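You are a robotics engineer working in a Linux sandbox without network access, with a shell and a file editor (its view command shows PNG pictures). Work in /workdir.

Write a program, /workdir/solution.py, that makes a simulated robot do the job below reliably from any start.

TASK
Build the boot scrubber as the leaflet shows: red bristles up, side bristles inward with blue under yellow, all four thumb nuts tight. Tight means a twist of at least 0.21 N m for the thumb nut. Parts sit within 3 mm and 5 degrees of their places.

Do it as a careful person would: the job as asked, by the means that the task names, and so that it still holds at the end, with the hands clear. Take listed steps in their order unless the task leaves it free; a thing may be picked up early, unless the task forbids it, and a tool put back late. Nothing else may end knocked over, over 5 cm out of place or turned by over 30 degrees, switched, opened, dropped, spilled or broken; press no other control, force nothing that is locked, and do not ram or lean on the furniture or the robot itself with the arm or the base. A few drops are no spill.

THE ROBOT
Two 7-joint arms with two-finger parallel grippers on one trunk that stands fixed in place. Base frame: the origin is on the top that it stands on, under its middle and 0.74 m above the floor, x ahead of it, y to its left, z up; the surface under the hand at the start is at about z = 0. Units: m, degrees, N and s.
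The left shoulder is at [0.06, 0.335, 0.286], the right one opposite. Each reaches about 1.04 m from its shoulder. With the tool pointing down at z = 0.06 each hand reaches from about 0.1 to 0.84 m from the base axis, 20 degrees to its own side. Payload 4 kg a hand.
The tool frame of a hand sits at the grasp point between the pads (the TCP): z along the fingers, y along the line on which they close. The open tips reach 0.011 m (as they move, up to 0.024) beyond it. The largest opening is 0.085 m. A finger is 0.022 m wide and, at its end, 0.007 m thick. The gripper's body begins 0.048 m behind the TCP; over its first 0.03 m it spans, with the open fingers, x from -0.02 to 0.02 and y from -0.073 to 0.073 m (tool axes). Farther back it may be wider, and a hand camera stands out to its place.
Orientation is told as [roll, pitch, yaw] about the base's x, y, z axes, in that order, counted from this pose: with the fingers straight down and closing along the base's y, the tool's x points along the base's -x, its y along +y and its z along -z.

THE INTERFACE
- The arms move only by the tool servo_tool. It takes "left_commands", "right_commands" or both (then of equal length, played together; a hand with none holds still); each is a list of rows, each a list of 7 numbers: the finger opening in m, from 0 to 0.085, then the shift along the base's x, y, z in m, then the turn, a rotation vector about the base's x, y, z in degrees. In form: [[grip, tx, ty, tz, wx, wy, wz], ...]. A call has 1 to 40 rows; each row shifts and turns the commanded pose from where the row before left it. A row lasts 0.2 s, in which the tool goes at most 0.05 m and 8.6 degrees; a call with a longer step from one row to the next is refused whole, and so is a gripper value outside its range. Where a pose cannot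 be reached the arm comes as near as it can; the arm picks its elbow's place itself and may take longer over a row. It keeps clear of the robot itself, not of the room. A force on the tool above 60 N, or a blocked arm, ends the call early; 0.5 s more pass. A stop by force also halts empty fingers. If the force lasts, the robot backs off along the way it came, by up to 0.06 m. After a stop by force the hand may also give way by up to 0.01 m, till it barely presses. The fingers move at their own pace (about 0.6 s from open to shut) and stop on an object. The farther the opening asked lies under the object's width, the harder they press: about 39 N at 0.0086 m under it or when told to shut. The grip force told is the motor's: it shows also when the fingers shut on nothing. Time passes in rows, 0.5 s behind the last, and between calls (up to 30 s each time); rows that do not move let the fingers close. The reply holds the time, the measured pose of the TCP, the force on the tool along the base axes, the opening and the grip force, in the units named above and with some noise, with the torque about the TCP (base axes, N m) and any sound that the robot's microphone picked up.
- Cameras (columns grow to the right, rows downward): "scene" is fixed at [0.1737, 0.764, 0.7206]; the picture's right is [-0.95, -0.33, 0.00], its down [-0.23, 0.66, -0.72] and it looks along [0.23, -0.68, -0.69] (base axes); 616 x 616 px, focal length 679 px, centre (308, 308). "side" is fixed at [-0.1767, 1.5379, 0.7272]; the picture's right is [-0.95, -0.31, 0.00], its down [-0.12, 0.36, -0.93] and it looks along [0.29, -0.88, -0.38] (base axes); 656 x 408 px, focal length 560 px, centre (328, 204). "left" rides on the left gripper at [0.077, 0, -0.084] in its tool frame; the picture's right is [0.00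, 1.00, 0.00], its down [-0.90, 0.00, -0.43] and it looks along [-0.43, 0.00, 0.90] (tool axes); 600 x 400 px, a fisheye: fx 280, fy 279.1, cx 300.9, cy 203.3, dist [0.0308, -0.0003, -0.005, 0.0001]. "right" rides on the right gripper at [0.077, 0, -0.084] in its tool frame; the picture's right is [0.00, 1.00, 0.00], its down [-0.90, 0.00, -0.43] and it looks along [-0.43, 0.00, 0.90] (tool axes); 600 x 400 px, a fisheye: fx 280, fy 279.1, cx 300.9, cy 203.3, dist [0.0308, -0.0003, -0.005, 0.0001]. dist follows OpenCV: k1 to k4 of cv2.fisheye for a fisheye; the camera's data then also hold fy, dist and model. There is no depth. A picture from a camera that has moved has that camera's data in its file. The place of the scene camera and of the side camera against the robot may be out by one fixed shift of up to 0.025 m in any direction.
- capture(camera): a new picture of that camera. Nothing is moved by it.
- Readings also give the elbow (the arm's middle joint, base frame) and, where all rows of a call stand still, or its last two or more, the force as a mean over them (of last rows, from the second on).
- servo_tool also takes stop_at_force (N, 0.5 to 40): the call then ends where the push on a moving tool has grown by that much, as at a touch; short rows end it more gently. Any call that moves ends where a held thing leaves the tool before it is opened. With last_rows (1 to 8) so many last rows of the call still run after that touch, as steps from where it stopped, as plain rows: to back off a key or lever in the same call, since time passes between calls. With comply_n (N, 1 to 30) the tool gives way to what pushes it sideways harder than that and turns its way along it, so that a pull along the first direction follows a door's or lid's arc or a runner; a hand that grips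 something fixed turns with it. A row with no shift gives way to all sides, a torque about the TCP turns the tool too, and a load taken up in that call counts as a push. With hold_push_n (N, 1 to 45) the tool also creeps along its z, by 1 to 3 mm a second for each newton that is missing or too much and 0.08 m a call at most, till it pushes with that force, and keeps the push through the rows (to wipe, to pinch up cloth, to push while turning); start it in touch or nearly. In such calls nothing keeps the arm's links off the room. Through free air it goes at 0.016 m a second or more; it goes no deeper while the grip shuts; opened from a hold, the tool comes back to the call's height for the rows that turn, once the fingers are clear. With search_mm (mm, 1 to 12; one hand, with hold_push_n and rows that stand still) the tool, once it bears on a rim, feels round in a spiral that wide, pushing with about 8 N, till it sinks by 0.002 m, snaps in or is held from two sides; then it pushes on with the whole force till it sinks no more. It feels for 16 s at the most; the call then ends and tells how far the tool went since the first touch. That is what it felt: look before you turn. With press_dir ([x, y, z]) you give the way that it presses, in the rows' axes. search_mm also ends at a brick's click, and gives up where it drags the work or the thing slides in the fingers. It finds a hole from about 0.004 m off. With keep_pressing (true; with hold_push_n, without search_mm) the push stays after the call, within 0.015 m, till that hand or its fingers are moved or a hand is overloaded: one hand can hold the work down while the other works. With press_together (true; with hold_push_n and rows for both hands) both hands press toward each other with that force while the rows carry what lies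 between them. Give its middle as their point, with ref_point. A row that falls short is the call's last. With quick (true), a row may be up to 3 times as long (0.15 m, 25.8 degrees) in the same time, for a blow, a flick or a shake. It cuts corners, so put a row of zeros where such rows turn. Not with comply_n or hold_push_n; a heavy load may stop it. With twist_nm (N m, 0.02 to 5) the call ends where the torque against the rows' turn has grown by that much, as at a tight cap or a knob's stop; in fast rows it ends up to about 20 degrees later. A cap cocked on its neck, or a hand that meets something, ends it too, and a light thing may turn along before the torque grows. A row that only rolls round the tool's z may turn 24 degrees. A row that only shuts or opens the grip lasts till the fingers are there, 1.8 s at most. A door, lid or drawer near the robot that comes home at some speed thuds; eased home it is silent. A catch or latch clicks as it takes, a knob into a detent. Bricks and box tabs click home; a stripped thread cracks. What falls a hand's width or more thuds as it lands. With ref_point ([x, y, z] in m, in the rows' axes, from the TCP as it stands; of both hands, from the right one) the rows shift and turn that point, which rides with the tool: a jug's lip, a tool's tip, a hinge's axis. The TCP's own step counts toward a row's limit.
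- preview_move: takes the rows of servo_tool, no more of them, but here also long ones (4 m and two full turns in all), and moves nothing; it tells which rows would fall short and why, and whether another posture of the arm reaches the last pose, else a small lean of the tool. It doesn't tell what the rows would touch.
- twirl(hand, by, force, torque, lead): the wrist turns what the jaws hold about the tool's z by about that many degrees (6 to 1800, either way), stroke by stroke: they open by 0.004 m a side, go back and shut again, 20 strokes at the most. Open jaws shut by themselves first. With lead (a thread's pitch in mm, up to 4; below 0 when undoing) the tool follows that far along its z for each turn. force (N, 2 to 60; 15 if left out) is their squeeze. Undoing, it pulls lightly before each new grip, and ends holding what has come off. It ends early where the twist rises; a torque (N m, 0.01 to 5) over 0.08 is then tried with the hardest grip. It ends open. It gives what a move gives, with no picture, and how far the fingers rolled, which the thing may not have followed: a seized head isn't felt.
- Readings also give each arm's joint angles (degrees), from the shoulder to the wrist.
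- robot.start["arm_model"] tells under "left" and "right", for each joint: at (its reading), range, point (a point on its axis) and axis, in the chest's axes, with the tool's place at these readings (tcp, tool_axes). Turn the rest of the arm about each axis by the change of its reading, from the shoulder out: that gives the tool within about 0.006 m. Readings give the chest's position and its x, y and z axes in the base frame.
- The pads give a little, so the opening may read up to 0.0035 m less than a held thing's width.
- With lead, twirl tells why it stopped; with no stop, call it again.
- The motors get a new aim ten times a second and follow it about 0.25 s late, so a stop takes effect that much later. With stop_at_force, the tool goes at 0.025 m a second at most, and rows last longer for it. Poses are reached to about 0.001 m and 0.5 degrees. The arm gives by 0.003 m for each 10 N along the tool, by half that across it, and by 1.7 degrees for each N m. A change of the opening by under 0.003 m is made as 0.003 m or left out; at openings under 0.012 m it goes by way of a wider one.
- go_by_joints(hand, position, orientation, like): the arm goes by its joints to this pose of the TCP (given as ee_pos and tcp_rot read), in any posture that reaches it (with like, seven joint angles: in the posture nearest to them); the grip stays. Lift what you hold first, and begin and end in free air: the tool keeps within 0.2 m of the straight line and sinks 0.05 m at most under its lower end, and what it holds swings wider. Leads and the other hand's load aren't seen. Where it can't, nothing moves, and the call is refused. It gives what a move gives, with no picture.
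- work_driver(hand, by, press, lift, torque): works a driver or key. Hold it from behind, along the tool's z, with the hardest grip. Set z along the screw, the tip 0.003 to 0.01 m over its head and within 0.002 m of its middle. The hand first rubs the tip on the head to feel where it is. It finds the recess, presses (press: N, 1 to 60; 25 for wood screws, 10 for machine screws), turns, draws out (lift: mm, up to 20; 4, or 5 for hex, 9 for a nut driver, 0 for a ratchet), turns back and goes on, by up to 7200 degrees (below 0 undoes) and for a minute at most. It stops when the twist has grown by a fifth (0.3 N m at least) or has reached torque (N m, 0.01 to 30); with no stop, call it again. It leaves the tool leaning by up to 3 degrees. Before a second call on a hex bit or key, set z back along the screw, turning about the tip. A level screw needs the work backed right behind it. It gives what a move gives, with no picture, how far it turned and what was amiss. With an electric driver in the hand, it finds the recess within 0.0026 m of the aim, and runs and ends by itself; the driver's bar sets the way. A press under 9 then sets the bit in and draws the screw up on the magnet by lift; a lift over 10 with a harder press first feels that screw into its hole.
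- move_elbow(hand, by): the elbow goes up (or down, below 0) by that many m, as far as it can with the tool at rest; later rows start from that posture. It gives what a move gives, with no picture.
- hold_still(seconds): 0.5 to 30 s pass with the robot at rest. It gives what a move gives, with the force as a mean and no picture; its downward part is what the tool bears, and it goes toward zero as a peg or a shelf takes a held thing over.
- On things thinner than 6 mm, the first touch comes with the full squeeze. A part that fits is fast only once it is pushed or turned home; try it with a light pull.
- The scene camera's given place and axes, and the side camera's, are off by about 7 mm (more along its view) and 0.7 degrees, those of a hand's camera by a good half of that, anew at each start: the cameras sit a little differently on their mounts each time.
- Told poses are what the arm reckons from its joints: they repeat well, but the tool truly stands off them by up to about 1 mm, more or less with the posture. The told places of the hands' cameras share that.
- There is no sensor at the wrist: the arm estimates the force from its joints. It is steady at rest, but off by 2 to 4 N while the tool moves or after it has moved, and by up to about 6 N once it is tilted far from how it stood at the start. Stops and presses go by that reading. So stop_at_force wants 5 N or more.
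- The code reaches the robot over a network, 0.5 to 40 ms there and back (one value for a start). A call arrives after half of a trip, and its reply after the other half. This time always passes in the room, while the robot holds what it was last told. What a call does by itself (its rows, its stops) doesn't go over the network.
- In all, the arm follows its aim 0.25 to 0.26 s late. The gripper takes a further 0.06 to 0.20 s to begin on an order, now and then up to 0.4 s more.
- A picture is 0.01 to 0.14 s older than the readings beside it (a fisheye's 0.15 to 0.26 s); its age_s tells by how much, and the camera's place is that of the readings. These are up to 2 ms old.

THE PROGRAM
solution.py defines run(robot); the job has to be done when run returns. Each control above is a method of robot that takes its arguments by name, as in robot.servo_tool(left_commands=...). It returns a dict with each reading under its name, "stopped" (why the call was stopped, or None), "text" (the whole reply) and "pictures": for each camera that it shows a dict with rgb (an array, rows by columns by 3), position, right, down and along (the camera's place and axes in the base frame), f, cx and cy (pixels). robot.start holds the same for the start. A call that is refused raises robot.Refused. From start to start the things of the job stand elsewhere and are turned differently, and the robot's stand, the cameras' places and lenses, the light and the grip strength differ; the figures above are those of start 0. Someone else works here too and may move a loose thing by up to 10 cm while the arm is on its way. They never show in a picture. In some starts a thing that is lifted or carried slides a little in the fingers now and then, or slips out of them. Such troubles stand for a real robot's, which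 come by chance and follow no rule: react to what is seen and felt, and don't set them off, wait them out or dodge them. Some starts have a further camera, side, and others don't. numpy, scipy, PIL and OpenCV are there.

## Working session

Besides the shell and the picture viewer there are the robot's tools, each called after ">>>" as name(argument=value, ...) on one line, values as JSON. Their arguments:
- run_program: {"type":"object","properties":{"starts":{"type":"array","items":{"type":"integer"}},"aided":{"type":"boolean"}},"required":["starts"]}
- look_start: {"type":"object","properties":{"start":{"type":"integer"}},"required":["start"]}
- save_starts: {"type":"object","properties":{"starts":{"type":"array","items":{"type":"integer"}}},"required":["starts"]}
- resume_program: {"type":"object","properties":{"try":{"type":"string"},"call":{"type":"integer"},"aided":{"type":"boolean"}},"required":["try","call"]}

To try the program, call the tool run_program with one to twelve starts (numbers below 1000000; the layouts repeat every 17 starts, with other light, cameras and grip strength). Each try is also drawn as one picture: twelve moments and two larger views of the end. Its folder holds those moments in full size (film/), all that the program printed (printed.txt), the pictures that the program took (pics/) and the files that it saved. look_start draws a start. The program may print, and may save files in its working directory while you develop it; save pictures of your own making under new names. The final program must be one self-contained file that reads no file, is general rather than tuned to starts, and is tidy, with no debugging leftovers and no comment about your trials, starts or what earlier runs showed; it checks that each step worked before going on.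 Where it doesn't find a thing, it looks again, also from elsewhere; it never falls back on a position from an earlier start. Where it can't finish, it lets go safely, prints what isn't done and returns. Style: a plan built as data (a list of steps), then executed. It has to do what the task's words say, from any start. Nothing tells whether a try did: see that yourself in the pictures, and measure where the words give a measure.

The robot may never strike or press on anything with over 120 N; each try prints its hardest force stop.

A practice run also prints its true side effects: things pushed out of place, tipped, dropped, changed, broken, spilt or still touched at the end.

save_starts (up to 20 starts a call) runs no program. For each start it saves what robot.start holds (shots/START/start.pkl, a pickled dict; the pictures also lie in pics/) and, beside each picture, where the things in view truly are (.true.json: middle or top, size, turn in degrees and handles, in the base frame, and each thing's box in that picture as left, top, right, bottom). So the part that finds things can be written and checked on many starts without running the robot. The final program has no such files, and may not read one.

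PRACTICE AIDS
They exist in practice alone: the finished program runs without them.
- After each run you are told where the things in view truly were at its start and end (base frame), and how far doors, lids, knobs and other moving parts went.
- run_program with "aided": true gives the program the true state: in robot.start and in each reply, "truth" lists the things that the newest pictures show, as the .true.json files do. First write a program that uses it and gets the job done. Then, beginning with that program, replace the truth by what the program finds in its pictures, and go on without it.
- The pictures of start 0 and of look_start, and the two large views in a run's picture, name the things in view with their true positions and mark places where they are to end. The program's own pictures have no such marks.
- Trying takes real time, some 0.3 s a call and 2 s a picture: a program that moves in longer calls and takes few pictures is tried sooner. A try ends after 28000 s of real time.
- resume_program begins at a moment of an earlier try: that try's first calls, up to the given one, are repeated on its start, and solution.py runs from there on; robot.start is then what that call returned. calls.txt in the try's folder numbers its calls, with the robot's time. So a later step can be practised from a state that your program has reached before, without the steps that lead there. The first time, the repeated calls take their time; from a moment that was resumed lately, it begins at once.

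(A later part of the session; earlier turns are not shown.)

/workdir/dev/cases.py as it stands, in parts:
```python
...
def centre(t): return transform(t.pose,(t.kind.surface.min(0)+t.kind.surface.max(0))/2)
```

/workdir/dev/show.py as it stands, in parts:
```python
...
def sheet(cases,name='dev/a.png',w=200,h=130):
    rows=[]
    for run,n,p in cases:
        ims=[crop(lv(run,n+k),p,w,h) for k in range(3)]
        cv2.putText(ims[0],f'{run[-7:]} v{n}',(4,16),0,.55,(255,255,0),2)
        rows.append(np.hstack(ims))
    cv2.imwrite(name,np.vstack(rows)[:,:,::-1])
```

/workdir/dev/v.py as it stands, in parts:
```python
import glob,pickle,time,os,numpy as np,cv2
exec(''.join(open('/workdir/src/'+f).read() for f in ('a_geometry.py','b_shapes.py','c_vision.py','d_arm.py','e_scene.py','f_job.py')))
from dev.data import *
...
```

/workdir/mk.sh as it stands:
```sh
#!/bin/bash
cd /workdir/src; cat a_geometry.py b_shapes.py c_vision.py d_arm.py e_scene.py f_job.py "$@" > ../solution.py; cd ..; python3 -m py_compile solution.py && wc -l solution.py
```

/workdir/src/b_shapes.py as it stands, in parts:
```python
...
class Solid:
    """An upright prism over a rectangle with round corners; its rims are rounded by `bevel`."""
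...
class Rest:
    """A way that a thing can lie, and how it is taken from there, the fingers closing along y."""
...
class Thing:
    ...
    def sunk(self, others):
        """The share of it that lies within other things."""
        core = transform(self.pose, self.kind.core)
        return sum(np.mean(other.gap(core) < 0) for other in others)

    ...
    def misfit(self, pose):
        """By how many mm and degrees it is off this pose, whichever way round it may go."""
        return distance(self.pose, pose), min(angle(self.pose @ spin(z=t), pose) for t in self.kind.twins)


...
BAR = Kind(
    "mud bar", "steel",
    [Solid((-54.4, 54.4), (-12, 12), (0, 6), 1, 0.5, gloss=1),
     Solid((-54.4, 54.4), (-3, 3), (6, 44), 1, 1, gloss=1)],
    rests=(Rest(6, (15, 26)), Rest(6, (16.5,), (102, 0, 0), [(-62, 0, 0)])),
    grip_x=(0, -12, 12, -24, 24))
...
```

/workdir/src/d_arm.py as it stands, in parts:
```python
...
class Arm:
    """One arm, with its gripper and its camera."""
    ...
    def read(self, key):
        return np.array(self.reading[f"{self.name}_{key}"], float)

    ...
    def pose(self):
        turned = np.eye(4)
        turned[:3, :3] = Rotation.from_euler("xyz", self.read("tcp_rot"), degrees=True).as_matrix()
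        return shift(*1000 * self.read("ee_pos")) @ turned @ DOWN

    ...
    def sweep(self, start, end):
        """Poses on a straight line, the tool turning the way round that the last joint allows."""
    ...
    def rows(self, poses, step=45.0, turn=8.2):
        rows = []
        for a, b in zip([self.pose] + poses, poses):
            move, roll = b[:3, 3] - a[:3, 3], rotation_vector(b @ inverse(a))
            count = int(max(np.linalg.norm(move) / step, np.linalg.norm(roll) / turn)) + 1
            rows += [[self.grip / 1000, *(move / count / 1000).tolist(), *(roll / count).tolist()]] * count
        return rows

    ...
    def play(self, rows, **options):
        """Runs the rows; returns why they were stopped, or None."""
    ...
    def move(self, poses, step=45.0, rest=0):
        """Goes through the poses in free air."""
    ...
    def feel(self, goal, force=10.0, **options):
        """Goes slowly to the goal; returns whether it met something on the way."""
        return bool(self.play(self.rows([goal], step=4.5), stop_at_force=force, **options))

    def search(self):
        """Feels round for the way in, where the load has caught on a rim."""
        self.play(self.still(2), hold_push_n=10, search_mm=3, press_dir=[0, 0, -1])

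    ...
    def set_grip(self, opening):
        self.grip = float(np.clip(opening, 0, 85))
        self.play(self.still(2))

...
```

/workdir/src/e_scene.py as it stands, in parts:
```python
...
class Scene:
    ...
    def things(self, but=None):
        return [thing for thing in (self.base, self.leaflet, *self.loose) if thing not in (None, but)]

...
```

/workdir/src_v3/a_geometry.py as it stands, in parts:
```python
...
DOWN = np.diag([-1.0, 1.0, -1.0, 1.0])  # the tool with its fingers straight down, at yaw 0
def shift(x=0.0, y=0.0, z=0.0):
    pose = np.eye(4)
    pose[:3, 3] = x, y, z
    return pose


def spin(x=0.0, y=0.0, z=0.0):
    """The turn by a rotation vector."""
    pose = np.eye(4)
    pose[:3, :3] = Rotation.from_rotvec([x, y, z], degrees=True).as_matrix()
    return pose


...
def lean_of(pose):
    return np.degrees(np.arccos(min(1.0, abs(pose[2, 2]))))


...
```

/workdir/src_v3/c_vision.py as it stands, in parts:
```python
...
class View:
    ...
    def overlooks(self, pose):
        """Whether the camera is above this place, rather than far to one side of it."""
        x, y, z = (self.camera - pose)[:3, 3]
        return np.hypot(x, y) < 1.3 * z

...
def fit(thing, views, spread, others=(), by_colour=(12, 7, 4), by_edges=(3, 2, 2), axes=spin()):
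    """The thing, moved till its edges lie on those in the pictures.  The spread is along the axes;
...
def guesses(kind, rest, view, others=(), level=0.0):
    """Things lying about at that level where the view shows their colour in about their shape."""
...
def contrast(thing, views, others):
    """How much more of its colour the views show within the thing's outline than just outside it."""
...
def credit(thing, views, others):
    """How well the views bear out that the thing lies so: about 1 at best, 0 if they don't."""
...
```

>>> resume_program(try="016_start84", call=339, aided=true)

```text
start 84: the program ran to its end; ended at 596 s after 29 calls; force stops 0; side effects: none; picture: runs/017_start84/film.png
truly, at the start (base frame, m): boot scrubber base middle [0.332, 0.044, 0.071], turned -91.0 degrees; red bottom brush middle [0.434, 0.238, 0.02], turned -95.0 degrees; red bottom brush middle [0.425, -0.184, 0.02], turned -90.0 degrees; red bottom brush middle [0.501, 0.277, 0.02], turned -84.0 degrees; mud bar middle [0.506, -0.125, 0.022], turned -92.0 degrees; blue side brush middle [0.266, 0.23, 0.016], turned -93.0 degrees; yellow side brush middle [0.295, 0.343, 0.016], turned -91.0 degrees; clamp rail middle [0.338, 0.418, 0.006], turned -85.0 degrees; blue side brush middle [0.265, -0.139, 0.016], turned 87.0 degrees; yellow side brush middle [0.274, -0.22, 0.016], turned 88.0 degrees; clamp rail middle [0.28, -0.312, 0.006], turned -74.0 degrees; thumb nut middle [0.423, 0.326, 0.008], turned -94.0 degrees; thumb nut middle [0.572, 0.315, 0.008], turned -66.0 degrees; thumb nut middle [0.428, -0.296, 0.008], turned -97.0 degrees; thumb nut middle [0.584, -0.211, 0.008], turned -116.0 degrees; leaflet middle [0.628, 0.06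, 0.14], turned -90.0 degrees
truly, at the end (base frame, m): boot scrubber base middle [0.332, 0.044, 0.071], turned -91.0 degrees; red bottom brush middle [0.425, 0.043, 0.031], turned 90.0 degrees; red bottom brush middle [0.285, 0.044, 0.031], turned -91.0 degrees; red bottom brush middle [0.356, 0.044, 0.031], turned -91.0 degrees; mud bar middle [0.472, -0.185, 0.008], turned -178.0 degrees; blue side brush middle [0.266, 0.23, 0.016], turned -93.0 degrees; yellow side brush middle [0.295, 0.343, 0.016], turned -91.0 degrees; clamp rail middle [0.338, 0.418, 0.006], turned -85.0 degrees; blue side brush middle [0.264, -0.141, 0.016], turned 85.0 degrees; yellow side brush middle [0.274, -0.22, 0.016], turned 88.0 degrees; clamp rail middle [0.28, -0.312, 0.006], turned -74.0 degrees; thumb nut middle [0.423, 0.326, 0.008], turned -94.0 degrees; thumb nut middle [0.572, 0.315, 0.008], turned -66.0 degrees; thumb nut middle [0.428, -0.296, 0.008], turned -97.0 degrees; thumb nut middle [0.584, -0.211, 0.008], turned -116.0 degrees; leaflet middle [0.628, 0.06, 0.14], turned -90.0 degrees
start [ 472.7 -250.5   25.3] lean 62 w 8.2 [-1.4  4.2  0.8] [([0.473, -0.214, 0.026], -178.0, 29)]
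[[10.  -0.   0.1]
 [-0.1 -4.7  8.8]
 [ 0.  -8.8 -4.7]]
up10 [ 472.6 -250.7   34.9] lean 62 w 8.2 [ 0.7  4.7 -0.6] [([0.473, -0.214, 0.036], -178.0, 29)]
False
down4 [ 472.4 -250.4   31.1] lean 62 w 8.2 [ 0.   4.2 -0.1] [([0.473, -0.214, 0.032], -178.0, 29)]
False
down4 [ 472.5 -250.4   27.1] lean 62 w 8.2 [-0.4  4.6  1.7] [([0.473, -0.214, 0.028], -178.0, 29)]
False
down4 [ 473.1 -249.9   24.9] lean 62 w 8.2 [0.7 5.6 4.7] [([0.473, -0.213, 0.026], -178.0, 29)]
open12 [ 473.1 -250.1   24.7] lean 61 w 12.2 [0.3 4.  1. ] [([0.473, -0.211, 0.024], -178.0, 37)]
open18 [ 473.1 -250.    25.1] lean 61 w 18.4 [-0.2  5.3  3.1] [([0.472, -0.185, 0.008], -178.0, 104)]
back4 [ 472.5 -253.6   25.8] lean 62 w 18.4 [0.3 6.1 2.5] [([0.472, -0.185, 0.008], -178.0, 104)]
back4 [ 472.5 -257.1   26.8] lean 62 w 18.4 [-1.5  4.7  2.7] [([0.472, -0.185, 0.008], -178.0, 104)]
back4 [ 472.8 -260.3   28.6] lean 62 w 18.4 [-0.7  4.1 -0.1] [([0.472, -0.185, 0.008], -178.0, 104)]
```

```bash
cd /workdir; cat > src/x_bar.py <<'EOF'

import sys
np.set_printoptions(precision=1, suppress=True, linewidth=200)
def run(robot):
    arm = Arm(robot, 'right'); arm.grip = 0
    def say(tag):
        o = robot.capture(camera='right')
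        T = [(t['centre'], t['yaw'], t['tilt']) for t in o.get('truth', []) if 'bar' in t['name']]
        print(tag, arm.pose[:3, 3], f'lean {lean_of(arm.pose):.0f} w {arm.width:.1f}', arm.read('ft_force'), T); return T[0] if T else None
    arm.set_grip(18); arm.move([arm.pose @ shift(z=-45)]); arm.move([shift(z=40) @ arm.pose]); T = say('start')
    for grip, press, yaw in ((0, 10, 180), (5, 10, 180), (5, 22, 180)):
        c = np.array(T[0]) * 1000
        tool = shift(c[0], c[1] - 14.5, 23.5 + 24.4) @ spin(z=yaw) @ DOWN
        arm.set_grip(grip)
        arm.move(arm.sweep(arm.pose, shift(z=30) @ tool)); arm.feel(shift(z=-8) @ tool, force=7); say(f'touch {grip} {press}')
        for k in range(5):
            arm.play(arm.rows([shift(y=-9) @ arm.pose], step=4), hold_push_n=press, press_dir=[0, 0, -1], keep_pressing=True); say('drag')
        arm.move([shift(y=-10, z=50) @ arm.pose]); T = say('after')
        if T[2] < 20: break
EOF
./mk.sh x_bar.py
```

```text
1548 solution.py
```

>>> resume_program(try="016_start84", call=339, aided=true)

```text
start 84: the program ran to its end; ended at 596 s after 20 calls; force stops 0; side effects: none; picture: runs/018_start84/film.png
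truly, at the start (base frame, m): boot scrubber base middle [0.332, 0.044, 0.071], turned -91.0 degrees; red bottom brush middle [0.434, 0.238, 0.02], turned -95.0 degrees; red bottom brush middle [0.425, -0.184, 0.02], turned -90.0 degrees; red bottom brush middle [0.501, 0.277, 0.02], turned -84.0 degrees; mud bar middle [0.506, -0.125, 0.022], turned -92.0 degrees; blue side brush middle [0.266, 0.23, 0.016], turned -93.0 degrees; yellow side brush middle [0.295, 0.343, 0.016], turned -91.0 degrees; clamp rail middle [0.338, 0.418, 0.006], turned -85.0 degrees; blue side brush middle [0.265, -0.139, 0.016], turned 87.0 degrees; yellow side brush middle [0.274, -0.22, 0.016], turned 88.0 degrees; clamp rail middle [0.28, -0.312, 0.006], turned -74.0 degrees; thumb nut middle [0.423, 0.326, 0.008], turned -94.0 degrees; thumb nut middle [0.572, 0.315, 0.008], turned -66.0 degrees; thumb nut middle [0.428, -0.296, 0.008], turned -97.0 degrees; thumb nut middle [0.584, -0.211, 0.008], turned -116.0 degrees; leaflet middle [0.628, 0.06, 0.14], turned -90.0 degrees
truly, at the end (base frame, m): boot scrubber base middle [0.332, 0.044, 0.071], turned -91.0 degrees; red bottom brush middle [0.425, 0.043, 0.031], turned 90.0 degrees; red bottom brush middle [0.285, 0.044, 0.031], turned -91.0 degrees; red bottom brush middle [0.356, 0.044, 0.031], turned -91.0 degrees; mud bar middle [0.472, -0.217, 0.022], turned 176.0 degrees; blue side brush middle [0.266, 0.23, 0.016], turned -93.0 degrees; yellow side brush middle [0.295, 0.343, 0.016], turned -91.0 degrees; clamp rail middle [0.338, 0.418, 0.006], turned -85.0 degrees; blue side brush middle [0.264, -0.141, 0.016], turned 85.0 degrees; yellow side brush middle [0.274, -0.22, 0.016], turned 88.0 degrees; clamp rail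 middle [0.28, -0.312, 0.006], turned -74.0 degrees; thumb nut middle [0.423, 0.326, 0.008], turned -94.0 degrees; thumb nut middle [0.572, 0.315, 0.008], turned -66.0 degrees; thumb nut middle [0.428, -0.296, 0.008], turned -97.0 degrees; thumb nut middle [0.584, -0.211, 0.008], turned -116.0 degrees; leaflet middle [0.628, 0.06, 0.14], turned -90.0 degrees
start [ 472.2 -289.9   86.5] lean 62 w 18.4 [-0.3  3.9  1.1] [([0.472, -0.183, 0.008], -178.0, 104)]
touch 0 10 [ 472.  -197.9   48.9] lean 0 w 0.0 [1.1 0.4 3. ] [([0.472, -0.183, 0.008], -178.0, 104)]
drag [ 472.  -204.6   48. ] lean 0 w 0.0 [0.5 3.6 8. ] [([0.472, -0.186, 0.013], -178.0, 88)]
drag [ 472.5 -214.7   48.4] lean 0 w 0.0 [-1.6  1.8 11.8] [([0.473, -0.192, 0.017], -180.0, 76)]
drag [ 471.4 -224.6   44.3] lean 0 w 0.0 [1.  1.2 1.5] [([0.473, -0.206, 0.024], -180.0, 39)]
drag [ 470.8 -233.5   36.7] lean 1 w 0.0 [-0.3  1.3  2.7] [([0.472, -0.217, 0.022], 176.0, 0)]
drag [ 471.5 -242.7   30. ] lean 0 w 0.0 [1.6 0.5 2.4] [([0.472, -0.217, 0.022], 176.0, 0)]
after [ 472.1 -252.7   80. ] lean 0 w 0.0 [0.5 0.3 0.8] [([0.472, -0.217, 0.022], 176.0, 0)]
```

```bash
cd /workdir; cat > /tmp/s.py <<'EOF'
from dev.show import *
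sheet([('016_start84',42,(431,-173,8)),('016_start84',69,(471,-189,8)),('016_start71',52,(436,-155,8)),('016_start69',52,(228,3,33)),('016_start72',32,(386,-106,26))],w=200,h=120)
EOF
PYTHONPATH=. python3 -W ignore /tmp/s.py
```

```text
Traceback (most recent call last):
  File "/tmp/s.py", line 1, in <module>
    from dev.show import *
  File "/workdir/dev/show.py", line 1, in <module>
    from dev.w import *
  File "/workdir/dev/w.py", line 1, in <module>
    from dev.v import *
  File "/workdir/dev/v.py", line 1, in <module>
    import glob,pickle,time,os,numpy as np,cv2
ModuleNotFoundError: No module named 'cv2'
```

View /workdir/dev/a.png

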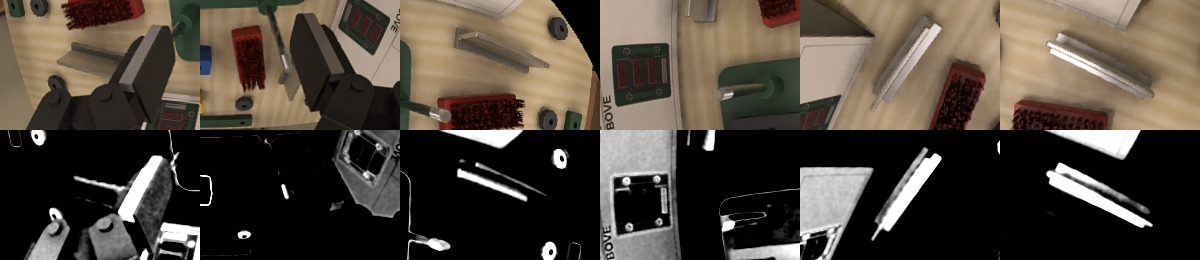

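```bash
cd /workdir; PYTHONPATH=.:$PYTHONPATH python3 -W ignore /tmp/s.py
```

```text
(no output)
```

View /workdir/dev/a.png

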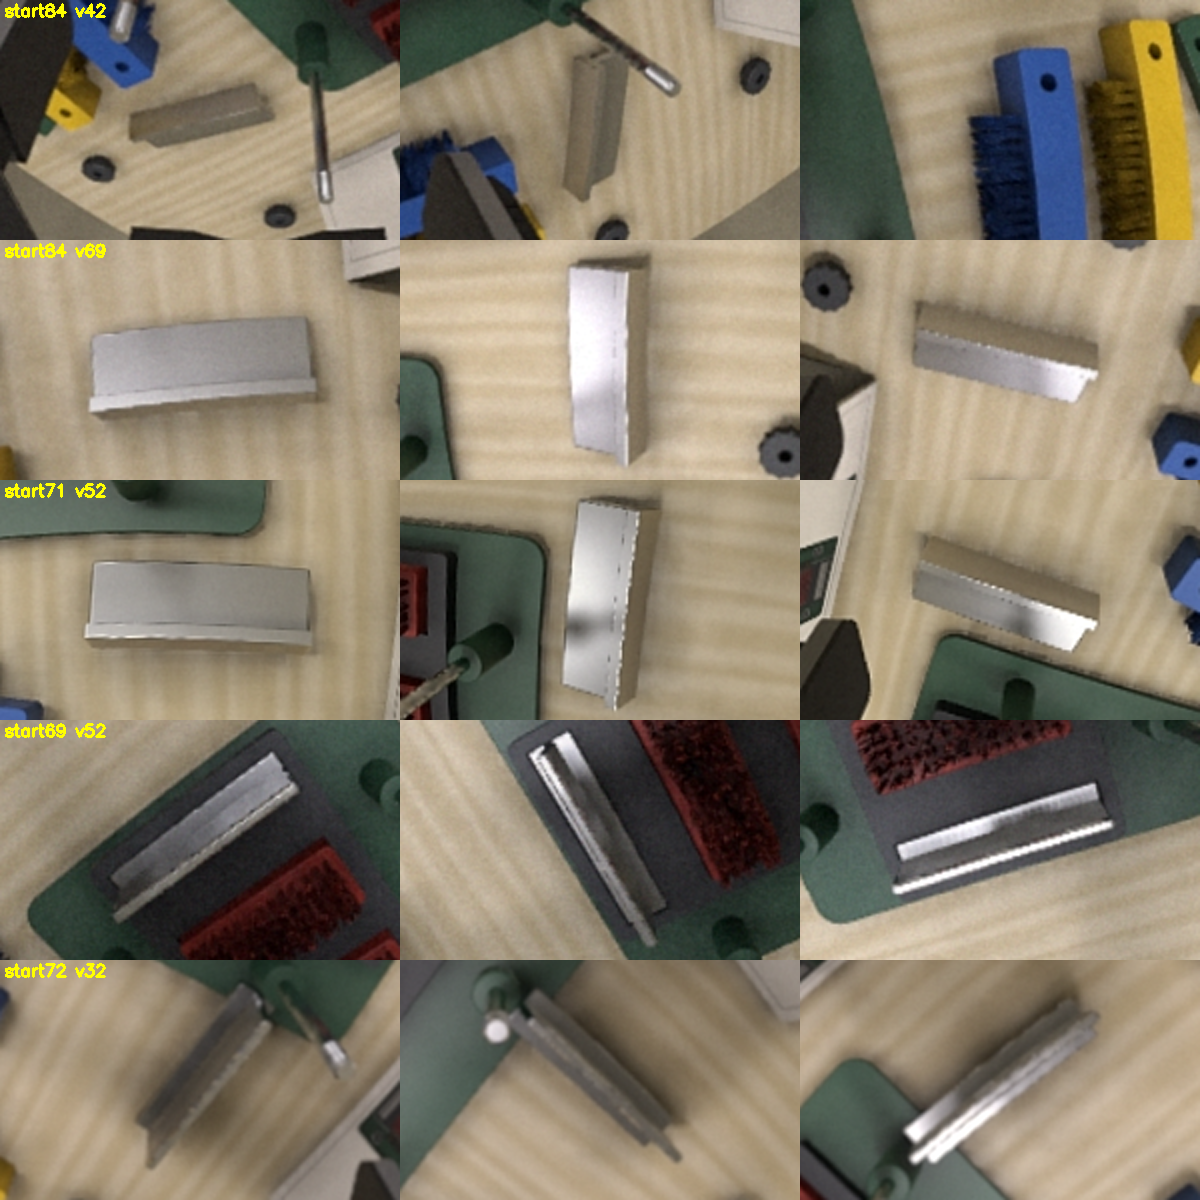

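```bash
cd /workdir; cat > /tmp/e3.py <<'EOF'
from dev.ed import *
sub('b_shapes.py', "(-12, 12), (0, 6), 1, 0.5, gloss=1),\n     Solid((-54.4, 54.4), (-3, 3), (6, 44), 1, 1, gloss=1)],\n    rests=(Rest(6, (15, 26)), Rest(6, (16.5,), (102, 0, 0), [(-62, 0, 0)])),",
 "(-12, 12), (0, 8), 1, 0.5, gloss=1),\n     Solid((-54.4, 54.4), (-3, 3), (8, 44), 1, 1, gloss=1)],\n    rests=(Rest(6, (15, 26)), Rest(8, (16.5,), (104, 0, 0), [(-62, 0, 0)])),")
EOF
python3 - < /tmp/e3.py; cat > dev/b3.py <<'EOF'
from dev.cases import *
import sys
def barcases():
    out=[]
    for d in sorted(glob.glob('runs/01[456]_start*')):
        d=d[5:]
        for l in open(f'runs/{d}/log.txt'):
            m=re.search(r"recognise mud bar T v(\d+)-(\d+) (\[.*\]) TRUE (.*)",l)
            if m and len(ast.literal_eval(m[4]))==1: out.append((d,int(m[1]),ast.literal_eval(m[4])[0],m[3]!='[]'))
    return out
def true_poses(c,yaw,tilt):
    c=np.array(c)*1000
    for s in (1,-1):
        R=spin(z=yaw)@spin(x=s*tilt); yield shift(*c)@R@shift(z=-22)
        R=spin(z=yaw)@spin(y=s*tilt); yield shift(*c)@R@shift(z=-22)
if __name__=='__main__':
    for d,n,(c,yaw,tilt),ok in barcases():
        views=[lv(d,n+i) for i in range(3)]; others=views[0].scene.things(); others=[o for o in others if o.kind is not BAR]
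        near=[v for v in views if v.overlooks(shift(*np.array(c)*1000))]
        if len(near)<2: print(d,n,c,tilt,'far'); continue
        best=max((fit(Thing(BAR,P),near,(3,3,1,3,3,3),others,(),(3,2,2)) for P in true_poses(c,yaw,tilt)),key=by_match)
        g=[(np.linalg.norm((centre(t)-np.array(c)*1000)[:2]),t) for lvl in (0,10) for r in BAR.rests for v in views for t in guesses(BAR,r,v,others,lvl)]
        g=[(round(e),round(t.misfit(best.pose)[1])) for e,t in g if e<30 and t.misfit(best.pose)[1]<35]
        print(d[-11:],n,tilt,'was',int(ok),f'near {len(near)} m {best.match:.2f} sup {best.support} con {contrast(best,near,others):.2f} cr {credit(best,near,others):.2f} sunk {best.sunk(others):.2f} err',(centre(best)-np.array(c)*1000).round(1),sorted(g)[:3],flush=True)
EOF
time python3 -W ignore -m dev.b3 | cut -c1-170
```

```text
014_start34 38 0 was 1 near 3 m 0.68 sup 3 con 0.69 cr 0.68 sunk 0.00 err [-0.3 -0.2 -0.1] [(4, 3), (5, 3), (8, 3)]
014_start36 52 0 was 1 near 3 m 0.75 sup 3 con 0.29 cr 0.00 sunk 0.00 err [-0.2 -0.3  0.5] []
014_start42 81 92 was 1 near 3 m 0.74 sup 3 con 0.77 cr 0.75 sunk 0.00 err [-0.5  0.8  1.5] [(3, 19), (3, 19), (6, 15)]
014_start47 47 90 was 0 near 3 m 0.20 sup 0 con 0.05 cr 0.00 sunk 0.00 err [-0.7  1.1  0.4] []
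014_start47 50 90 was 0 near 3 m 0.23 sup 0 con -0.10 cr 0.00 sunk 0.00 err [ 0.4  0.5 -0.1] []
014_start47 53 90 was 1 near 3 m 0.36 sup 0 con 0.14 cr 0.00 sunk 0.00 err [ 3.1 -1.9  0.6] []
014_start49 32 137 was 0 near 3 m 0.88 sup 3 con 0.22 cr 0.00 sunk 0.00 err [-0.  -0.1  0.9] [(7, 33), (27, 32)]
014_start49 35 137 was 1 near 3 m 0.70 sup 3 con 0.19 cr 0.00 sunk 0.00 err [ 0.3 -0.1 -0.2] []
014_start50 37 0 was 0 near 3 m 0.67 sup 2 con 0.45 cr 0.00 sunk 0.00 err [ 0.  -0.3  0.7] [(3, 2), (5, 2), (12, 2)]
014_start50 40 0 was 1 near 3 m 0.64 sup 3 con 0.41 cr 0.00 sunk 0.10 err [-0.4 -0.5 -0.5] [(4, 2), (5, 2), (8, 2)]
015_start51 32 0 was 0 near 3 m 0.75 sup 2 con 0.36 cr 0.63 sunk 0.00 err [-0.8 -0.7 -0.1] [(7, 1), (9, 1), (15, 1)]
015_start51 35 0 was 0 near 3 m 0.71 sup 3 con 0.11 cr 0.00 sunk 0.00 err [-1.3 -0.2 -0. ] [(18, 1)]
015_start51 38 0 was 0 near 2 m 0.98 sup 1 con 0.03 cr 0.00 sunk 0.00 err [ 1.7  0.3 -0.2] []
015_start51 41 [0.201, 0.041, 0.042] 0 far
015_start51 44 [0.201, 0.041, 0.042] 0 far
015_start51 47 0 was 0 near 3 m 0.91 sup 2 con 0.06 cr 0.00 sunk 0.00 err [0.3 0.1 0.4] []
015_start51 50 0 was 0 near 3 m 0.80 sup 3 con 0.16 cr 0.00 sunk 0.01 err [-0.5 -0.  -1. ] [(11, 1), (13, 1), (21, 1)]
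015_start51 53 0 was 0 near 3 m 0.76 sup 3 con 0.20 cr 0.00 sunk 0.11 err [ 0.3  0.1 -1.8] [(9, 1), (13, 1), (16, 1)]
015_start52 54 0 was 0 near 3 m 0.78 sup 3 con 0.42 cr 0.67 sunk 0.00 err [-1.   0.7 -0.8] [(1, 0), (5, 0), (14, 20)]
015_start52 57 0 was 0 near 3 m 0.79 sup 3 con 0.13 cr 0.00 sunk 0.00 err [-1.1  1.3 -0.2] [(10, 1)]
015_start52 60 0 was 0 near 2 m 0.93 sup 1 con -0.02 cr 0.00 sunk 0.00 err [-0.8 -0.1  0.1] []
015_start52 63 [0.249, -0.017, 0.042] 0 far
015_start52 66 [0.249, -0.017, 0.042] 0 far
015_start52 69 0 was 0 near 3 m 0.66 sup 2 con -0.20 cr 0.00 sunk 0.00 err [1.3 1.  0.6] [(17, 6)]
015_start52 72 0 was 0 near 3 m 0.81 sup 3 con 0.22 cr 0.00 sunk 0.00 err [ 0.7  0.3 -0.2] [(1, 1), (3, 1), (28, 1)]
015_start52 75 0 was 0 near 3 m 0.50 sup 1 con 0.24 cr 0.00 sunk 0.17 err [-1.2 -0.5 -1.4] []
015_start52 79 0 was 1 near 3 m 0.85 sup 3 con 0.49 cr 0.74 sunk 0.00 err [-1.1  0.5 -0.8] [(3, 0), (10, 0), (14, 0)]
015_start53 37 0 was 0 near 3 m 0.71 sup 3 con 0.42 cr 0.63 sunk 0.00 err [-0.8  0.2  0. ] [(6, 4), (6, 4)]
015_start53 40 0 was 0 near 3 m 0.79 sup 2 con 0.08 cr 0.00 sunk 0.00 err [-1.8 -0.1 -0.7] []
015_start53 43 [0.424, -0.138, 0.022] 0 far
015_start53 46 [0.424, -0.138, 0.022] 0 far
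015_start53 49 0 was 1 near 3 m 0.73 sup 3 con 0.69 cr 0.72 sunk 0.00 err [-0.1  1.3  0.4] [(7, 5), (7, 5), (7, 5)]
015_start55 38 0 was 1 near 3 m 0.66 sup 3 con 0.67 cr 0.66 sunk 0.00 err [ 0.  -0.4  0.3] [(3, 1), (3, 1), (5, 1)]
015_start55 43 104 was 1 near 3 m 0.92 sup 3 con 0.72 cr 0.86 sunk 0.00 err [-0.2 -0.2  0.3] [(4, 5), (6, 5), (6, 5)]
015_start55 80 104 was 1 near 3 m 0.63 sup 2 con 0.69 cr 0.65 sunk 0.00 err [ 0.4 -0.5 -1.7] [(2, 2), (5, 10), (6, 2)]
015_start58 42 0 was 1 near 3 m 0.73 sup 3 con 0.47 cr 0.66 sunk 0.00 err [-0.3  1.2 -0.8] [(1, 2), (5, 2), (5, 2)]
015_start59 32 0 was 0 near 3 m 0.78 sup 3 con 0.36 cr 0.66 sunk 0.09 err [ 0.1 -0.3 -0.6] [(1, 6), (3, 6), (13, 6)]
015_start59 35 0 was 0 near 3 m 0.81 sup 3 con 0.39 cr 0.69 sunk 0.00 err [ 0.3  0.  -0.1] [(1, 7), (1, 7), (23, 4)]
015_start59 38 0 was 0 near 2 m 0.84 sup 1 con 0.20 cr 0.00 sunk 0.03 err [ 1.1 -0.3 -0.2] []
015_start59 41 [0.129, 0.029, 0.033] 0 far
015_start59 44 [0.129, 0.029, 0.033] 0 far
015_start59 47 0 was 0 near 2 m 0.86 sup 1 con 0.37 cr 0.00 sunk 0.03 err [-0.3  0.8 -0.1] []
015_start59 50 0 was 0 near 3 m 0.70 sup 3 con 0.36 cr 0.00 sunk 0.06 err [-0.1  0.2 -0.6] [(3, 5), (9, 5), (13, 6)]
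015_start59 53 0 was 0 near 3 m 0.77 sup 3 con 0.33 cr 0.64 sunk 0.04 err [-0.3 -0.6 -0.2] [(24, 5)]
015_start64 67 0 was 1 near 3 m 0.79 sup 3 con 0.74 cr 0.78 sunk 0.00 err [-0.4  0.7 -0.6] [(2, 3), (4, 3), (4, 3)]
015_start66 42 104 was 0 near 3 m 0.86 sup 3 con 0.25 cr 0.00 sunk 0.00 err [-0.2  0.6  1. ] []
015_start66 45 104 was 0 near 2 m 0.91 sup 1 con 0.15 cr 0.00 sunk 0.00 err [ 0.9 -0.6 -0.1] []
015_start66 48 [0.52, -0.155, 0.008] 104 far
015_start66 51 [0.52, -0.155, 0.008] 104 far
015_start66 54 104 was 1 near 3 m 0.89 sup 3 con 0.65 cr 0.82 sunk 0.00 err [-0.4  0.5  1.1] [(9, 15), (9, 15), (11, 25)]
015_start66 59 104 was 1 near 3 m 0.86 sup 3 con 0.65 cr 0.80 sunk 0.00 err [-0.8  0.4 -1. ] [(2, 10), (2, 10), (2, 10)]
015_start66 64 104 was 1 near 3 m 0.87 sup 3 con 0.64 cr 0.80 sunk 0.00 err [-0.6  0.  -1.1] [(2, 10), (2, 10), (2, 10)]
015_start66 69 104 was 0 near 3 m 0.83 sup 3 con 0.64 cr 0.77 sunk 0.00 err [-1.1 -0.3 -1.7] [(2, 9), (3, 9), (3, 9)]
015_start66 72 104 was 0 near 2 m 0.84 sup 1 con 0.11 cr 0.00 sunk 0.00 err [ 0.2 -0.8  0.6] [(16, 7)]
015_start66 75 [0.511, -0.194, 0.008] 104 far
015_start66 78 [0.511, -0.194, 0.008] 104 far
015_start66 81 104 was 1 near 3 m 0.81 sup 3 con 0.75 cr 0.79 sunk 0.00 err [-0.4  0.1  0.3] [(2, 8), (3, 8), (4, 8)]
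015_start66 86 104 was 1 near 3 m 0.90 sup 3 con 0.62 cr 0.82 sunk 0.00 err [-0.8 -0.  -1.5] [(1, 5), (5, 5), (5, 5)]
015_start66 94 104 was 1 near 3 m 0.86 sup 3 con 0.66 cr 0.80 sunk 0.00 err [-1.3  0.2 -1. ] [(0, 8), (0, 13), (4, 8)]
015_start66 99 104 was 1 near 3 m 0.86 sup 3 con 0.64 cr 0.79 sunk 0.00 err [-0.5 -0.2 -0.9] [(1, 10), (1, 10), (3, 11)]
015_start66 104 104 was 1 near 3 m 0.86 sup 3 con 0.65 cr 0.79 sunk 0.00 err [-0.6  0.1 -1.1] [(1, 8), (1, 8), (1, 8)]
015_start66 109 104 was 1 near 3 m 0.87 sup 3 con 0.64 cr 0.80 sunk 0.00 err [-0.3  0.3 -1.2] [(1, 10), (3, 10), (3, 10)]
015_start66 113 104 was 1 near 3 m 0.74 sup 3 con 0.82 cr 0.77 sunk 0.00 err [-0.7  0.8 -0.8] [(2, 10), (2, 10), (3, 0)]
015_start66 121 104 was 1 near 3 m 0.84 sup 3 con 0.66 cr 0.78 sunk 0.00 err [-1.  -0.  -1.7] [(2, 8), (2, 8), (2, 8)]
015_start66 126 104 was 1 near 3 m 0.83 sup 3 con 0.54 cr 0.74 sunk 0.00 err [-0.3  0.6  0.4] [(3, 7), (3, 7), (6, 7)]
015_start66 131 104 was 1 near 3 m 0.84 sup 3 con 0.65 cr 0.79 sunk 0.00 err [-0.7  0.6 -1.6] [(2, 12), (2, 12), (4, 9)]
016_start68 61 0 was 1 near 3 m 0.74 sup 3 con 0.61 cr 0.70 sunk 0.00 err [-0.4 -0.   0.9] [(8, 3)]
016_start69 52 0 was 0 near 3 m 0.71 sup 2 con 0.47 cr 0.64 sunk 0.00 err [-0.9  0.3  1. ] [(1, 3), (4, 3), (13, 8)]
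016_start69 55 0 was 0 near 3 m 0.74 sup 3 con 0.44 cr 0.00 sunk 0.29 err [-0.2  0.7 -1.2] [(4, 2), (13, 2)]
016_start69 58 0 was 0 near 3 m 0.95 sup 2 con 0.39 cr 0.79 sunk 0.04 err [-0.7  0.8 -0.3] []
016_start69 61 [0.228, 0.003, 0.033] 0 far
016_start69 64 [0.228, 0.003, 0.033] 0 far
016_start69 67 0 was 1 near 3 m 0.81 sup 2 con 0.58 cr 0.74 sunk 0.00 err [ 1.7 -0.7 -0.2] [(17, 2), (23, 2)]
016_start69 71 0 was 0 near 3 m 0.68 sup 3 con 0.30 cr 0.00 sunk 0.31 err [-0.2  0.1 -1.2] [(4, 2), (5, 2), (12, 8)]
016_start69 74 0 was 0 near 3 m 0.70 sup 3 con 0.43 cr 0.00 sunk 0.31 err [-0.3  0.8 -1.5] [(4, 2), (13, 2), (21, 2)]
016_start69 77 0 was 0 near 3 m 0.95 sup 2 con 0.38 cr 0.78 sunk 0.04 err [-0.9  0.5 -0.3] []
016_start69 80 [0.228, 0.003, 0.033] 0 far
016_start69 83 [0.228, 0.003, 0.033] 0 far
016_start69 86 0 was 0 near 3 m 0.90 sup 2 con 0.57 cr 0.80 sunk 0.00 err [ 1.7  0.3 -0.1] [(17, 2), (23, 2)]
016_start69 89 0 was 0 near 3 m 0.72 sup 2 con 0.26 cr 0.00 sunk 0.00 err [0.7 0.4 0.1] [(8, 2), (8, 2), (16, 2)]
016_start70 37 7 was 0 near 3 m 0.81 sup 3 con 0.23 cr 0.00 sunk 0.00 err [-0.1  0.4 -0.4] [(6, 8), (26, 10)]
016_start70 40 7 was 0 near 3 m 0.88 sup 3 con 0.42 cr 0.74 sunk 0.01 err [ 0.   0.6 -0.4] [(6, 7), (30, 7)]
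016_start70 43 7 was 0 near 2 m 0.96 sup 0 con 0.16 cr 0.00 sunk 0.00 err [ 1.6  0.4 -0. ] []
016_start70 46 [0.343, -0.085, 0.028] 7 far
016_start70 49 7 was 0 near 3 m 0.80 sup 3 con 0.33 cr 0.66 sunk 0.00 err [-0.3  0.7  0.6] [(7, 7), (12, 7), (17, 7)]
016_start70 52 7 was 1 near 3 m 0.77 sup 3 con 0.63 cr 0.73 sunk 0.00 err [-0.5 -0.   0.5] [(7, 8), (11, 8), (17, 8)]
016_start71 42 71 was 1 near 3 m 0.83 sup 3 con 0.68 cr 0.79 sunk 0.01 err [-0.8 -1.2 -1.2] [(2, 34), (2, 34), (2, 34)]
016_start71 47 104 was 1 near 3 m 0.82 sup 3 con 0.62 cr 0.76 sunk 0.00 err [-0.3 -1.2 -0.9] [(2, 3), (6, 3), (6, 3)]
016_start71 52 104 was 0 near 3 m 0.83 sup 3 con 0.65 cr 0.78 sunk 0.00 err [-0.5 -0.3 -0.5] [(0, 10), (0, 10), (0, 10)]
016_start71 55 104 was 0 near 3 m 0.85 sup 3 con 0.42 cr 0.72 sunk 0.00 err [ 2.7  0.7 -0.5] [(9, 1), (12, 1), (13, 1)]
016_start71 58 104 was 0 near 2 m 0.00 sup 0 con 0.00 cr 0.00 sunk 0.00 err [0. 0. 0.] []
016_start71 61 [0.436, -0.155, 0.008] 104 far
016_start71 64 104 was 1 near 3 m 0.89 sup 3 con 0.64 cr 0.81 sunk 0.00 err [-0.6 -0.5 -0.9] [(0, 10), (0, 10), (4, 1)]
016_start71 69 104 was 0 near 3 m 0.87 sup 3 con 0.65 cr 0.81 sunk 0.00 err [-0.7 -0.2 -0.5] [(1, 10), (4, 10), (5, 1)]
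016_start71 72 104 was 1 near 3 m 0.82 sup 3 con 0.37 cr 0.68 sunk 0.00 err [ 2.6  0.7 -0.1] [(9, 1), (15, 11), (21, 1)]
016_start71 77 104 was 1 near 3 m 0.84 sup 3 con 0.65 cr 0.78 sunk 0.00 err [ 0.1 -0.6 -0.5] [(0, 9), (0, 11), (4, 1)]
016_start71 82 104 was 1 near 3 m 0.89 sup 3 con 0.65 cr 0.82 sunk 0.00 err [-0.2 -0.6  0.2] [(1, 11), (3, 9), (4, 11)]
016_start71 85 92 was 1 near 3 m 0.69 sup 3 con 0.72 cr 0.70 sunk 0.00 err [0.1 0.3 0.7] [(2, 18), (4, 18), (5, 14)]
016_start71 90 104 was 1 near 3 m 0.89 sup 3 con 0.66 cr 0.82 sunk 0.00 err [-0.4  0.1 -0.7] [(1, 10), (5, 1), (5, 10)]
016_start72 32 5 was 0 near 3 m 0.84 sup 3 con 0.38 cr 0.70 sunk 0.02 err [ 0.2  0.6 -0.8] []
016_start72 35 5 was 0 near 3 m 0.84 sup 3 con 0.22 cr 0.00 sunk 0.02 err [ 0.3  1.  -1. ] []
016_start72 38 5 was 0 near 2 m 0.50 sup 0 con 0.21 cr 0.00 sunk 0.00 err [ 0.2 -0.9  0.1] []
016_start72 41 [0.386, -0.106, 0.026] 5 far
016_start72 44 5 was 0 near 3 m 0.72 sup 3 con 0.35 cr 0.00 sunk 0.01 err [-0.1  0.2 -0.9] [(12, 4), (17, 4)]
016_start72 47 5 was 1 near 3 m 0.77 sup 3 con 0.76 cr 0.77 sunk 0.00 err [ 0.1  0.6 -0.1] [(3, 4), (3, 4), (6, 4)]
016_start73 57 4 was 0 near 3 m 0.80 sup 3 con 0.21 cr 0.00 sunk 0.00 err [ 0.3  0.2 -0.9] []
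016_start73 60 4 was 0 near 3 m 0.76 sup 2 con 0.04 cr 0.00 sunk 0.00 err [ 1.1 -1.1 -0.4] []
016_start73 63 [0.431, -0.134, 0.026] 4 far
016_start73 66 [0.431, -0.134, 0.026] 4 far
016_start73 69 4 was 0 near 3 m 0.73 sup 3 con 0.34 cr 0.00 sunk 0.00 err [-0.   0.6  0.3] [(2, 4), (2, 4), (6, 8)]
016_start73 72 4 was 1 near 3 m 0.83 sup 3 con 0.75 cr 0.81 sunk 0.00 err [-0.2  0.4  0.5] [(7, 5), (7, 5), (15, 23)]
016_start74 37 0 was 1 near 3 m 0.74 sup 3 con 0.63 cr 0.70 sunk 0.00 err [ 1.   0.3 -0.1] [(4, 4), (7, 4)]
016_start75 42 104 was 1 near 3 m 0.83 sup 3 con 0.53 cr 0.74 sunk 0.00 err [ 0.1 -0.4  0.8] [(4, 4), (7, 6), (8, 6)]
016_start75 47 92 was 1 near 3 m 0.76 sup 3 con 0.52 cr 0.69 sunk 0.00 err [-0.1  0.4 -0.7] [(1, 12), (1, 12), (4, 12)]
016_start75 52 0 was 1 near 3 m 0.79 sup 3 con 0.51 cr 0.71 sunk 0.00 err [ 0.1  0.3 -0.1] [(5, 3), (5, 3), (6, 3)]
016_start81 51 5 was 0 near 3 m 0.74 sup 3 con 0.28 cr 0.00 sunk 0.00 err [-0.2  0.2 -0.1] [(6, 7), (6, 7), (14, 7)]
016_start81 54 5 was 1 near 3 m 0.78 sup 3 con 0.43 cr 0.68 sunk 0.00 err [-1.2 -0.5 -0.8] [(2, 6), (5, 6), (5, 7)]
016_start82 41 5 was 0 near 3 m 0.84 sup 3 con 0.16 cr 0.00 sunk 0.00 err [ 0.   0.1 -0.1] []
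016_start82 44 5 was 0 near 3 m 0.90 sup 3 con 0.13 cr 0.00 sunk 0.00 err [-0.2  0.1  0. ] []
016_start82 47 [0.4, -0.106, 0.026] 5 far
016_start82 50 [0.4, -0.106, 0.026] 5 far
016_start82 53 5 was 0 near 3 m 0.72 sup 3 con 0.47 cr 0.64 sunk 0.00 err [0.2 0.8 0.2] [(4, 7), (11, 7), (11, 7)]
016_start82 56 5 was 1 near 3 m 0.79 sup 3 con 0.68 cr 0.75 sunk 0.00 err [ 0.2  0.1 -0.3] [(4, 5), (4, 8), (8, 5)]
016_start83 42 0 was 1 near 3 m 0.66 sup 3 con 0.61 cr 0.64 sunk 0.00 err [ 0.7 -0.5  0.3] [(4, 6), (4, 6), (4, 6)]
016_start84 42 104 was 0 near 3 m 0.83 sup 2 con 0.03 cr 0.00 sunk 0.00 err [-0.2 -0.   0.7] []
016_start84 45 104 was 0 near 3 m 0.74 sup 2 con 0.03 cr 0.00 sunk 0.00 err [-0.1 -0.5 -0.4] []
016_start84 48 [0.431, -0.173, 0.008] 104 far
016_start84 51 [0.431, -0.173, 0.008] 104 far
016_start84 54 104 was 1 near 3 m 0.69 sup 3 con 0.68 cr 0.69 sunk 0.00 err [-0.9 -0.7  1.4] [(2, 5), (4, 5), (4, 5)]
016_start84 59 104 was 1 near 3 m 0.86 sup 3 con 0.64 cr 0.79 sunk 0.00 err [-0.4 -0.6 -1.1] [(0, 8), (4, 8), (4, 8)]
016_start84 64 104 was 1 near 3 m 0.89 sup 3 con 0.66 cr 0.82 sunk 0.00 err [-0.2 -0.3 -0.8] [(1, 10), (1, 10), (1, 10)]
016_start84 69 104 was 0 near 3 m 0.83 sup 3 con 0.65 cr 0.78 sunk 0.00 err [-0.7 -1.  -1.1] [(2, 10), (2, 10), (2, 10)]
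016_start84 72 104 was 0 near 2 m 0.79 sup 1 con 0.19 cr 0.00 sunk 0.00 err [-0.5  0.1  0.5] [(18, 2), (26, 12)]
016_start84 75 [0.471, -0.189, 0.008] 104 far
016_start84 78 [0.471, -0.189, 0.008] 104 far
016_start84 81 104 was 1 near 3 m 0.87 sup 3 con 0.81 cr 0.85 sunk 0.00 err [-0.7 -0.3 -1. ] [(2, 10), (2, 10), (2, 10)]
016_start84 86 104 was 1 near 3 m 0.84 sup 3 con 0.66 cr 0.78 sunk 0.00 err [-0.7 -0.9 -1.1] [(1, 9), (1, 9), (4, 9)]
016_start84 94 104 was 1 near 3 m 0.85 sup 3 con 0.65 cr 0.79 sunk 0.00 err [-0.8 -0.6 -2. ] [(1, 10), (1, 10), (1, 10)]
016_start84 98 104 was 1 near 3 m 0.76 sup 3 con 0.82 cr 0.78 sunk 0.00 err [ 0.1  0.  -0.7] [(1, 9), (1, 9), (1, 11)]
real	6m0.650s
user	5m57.865s
sys	0m1.256s
```

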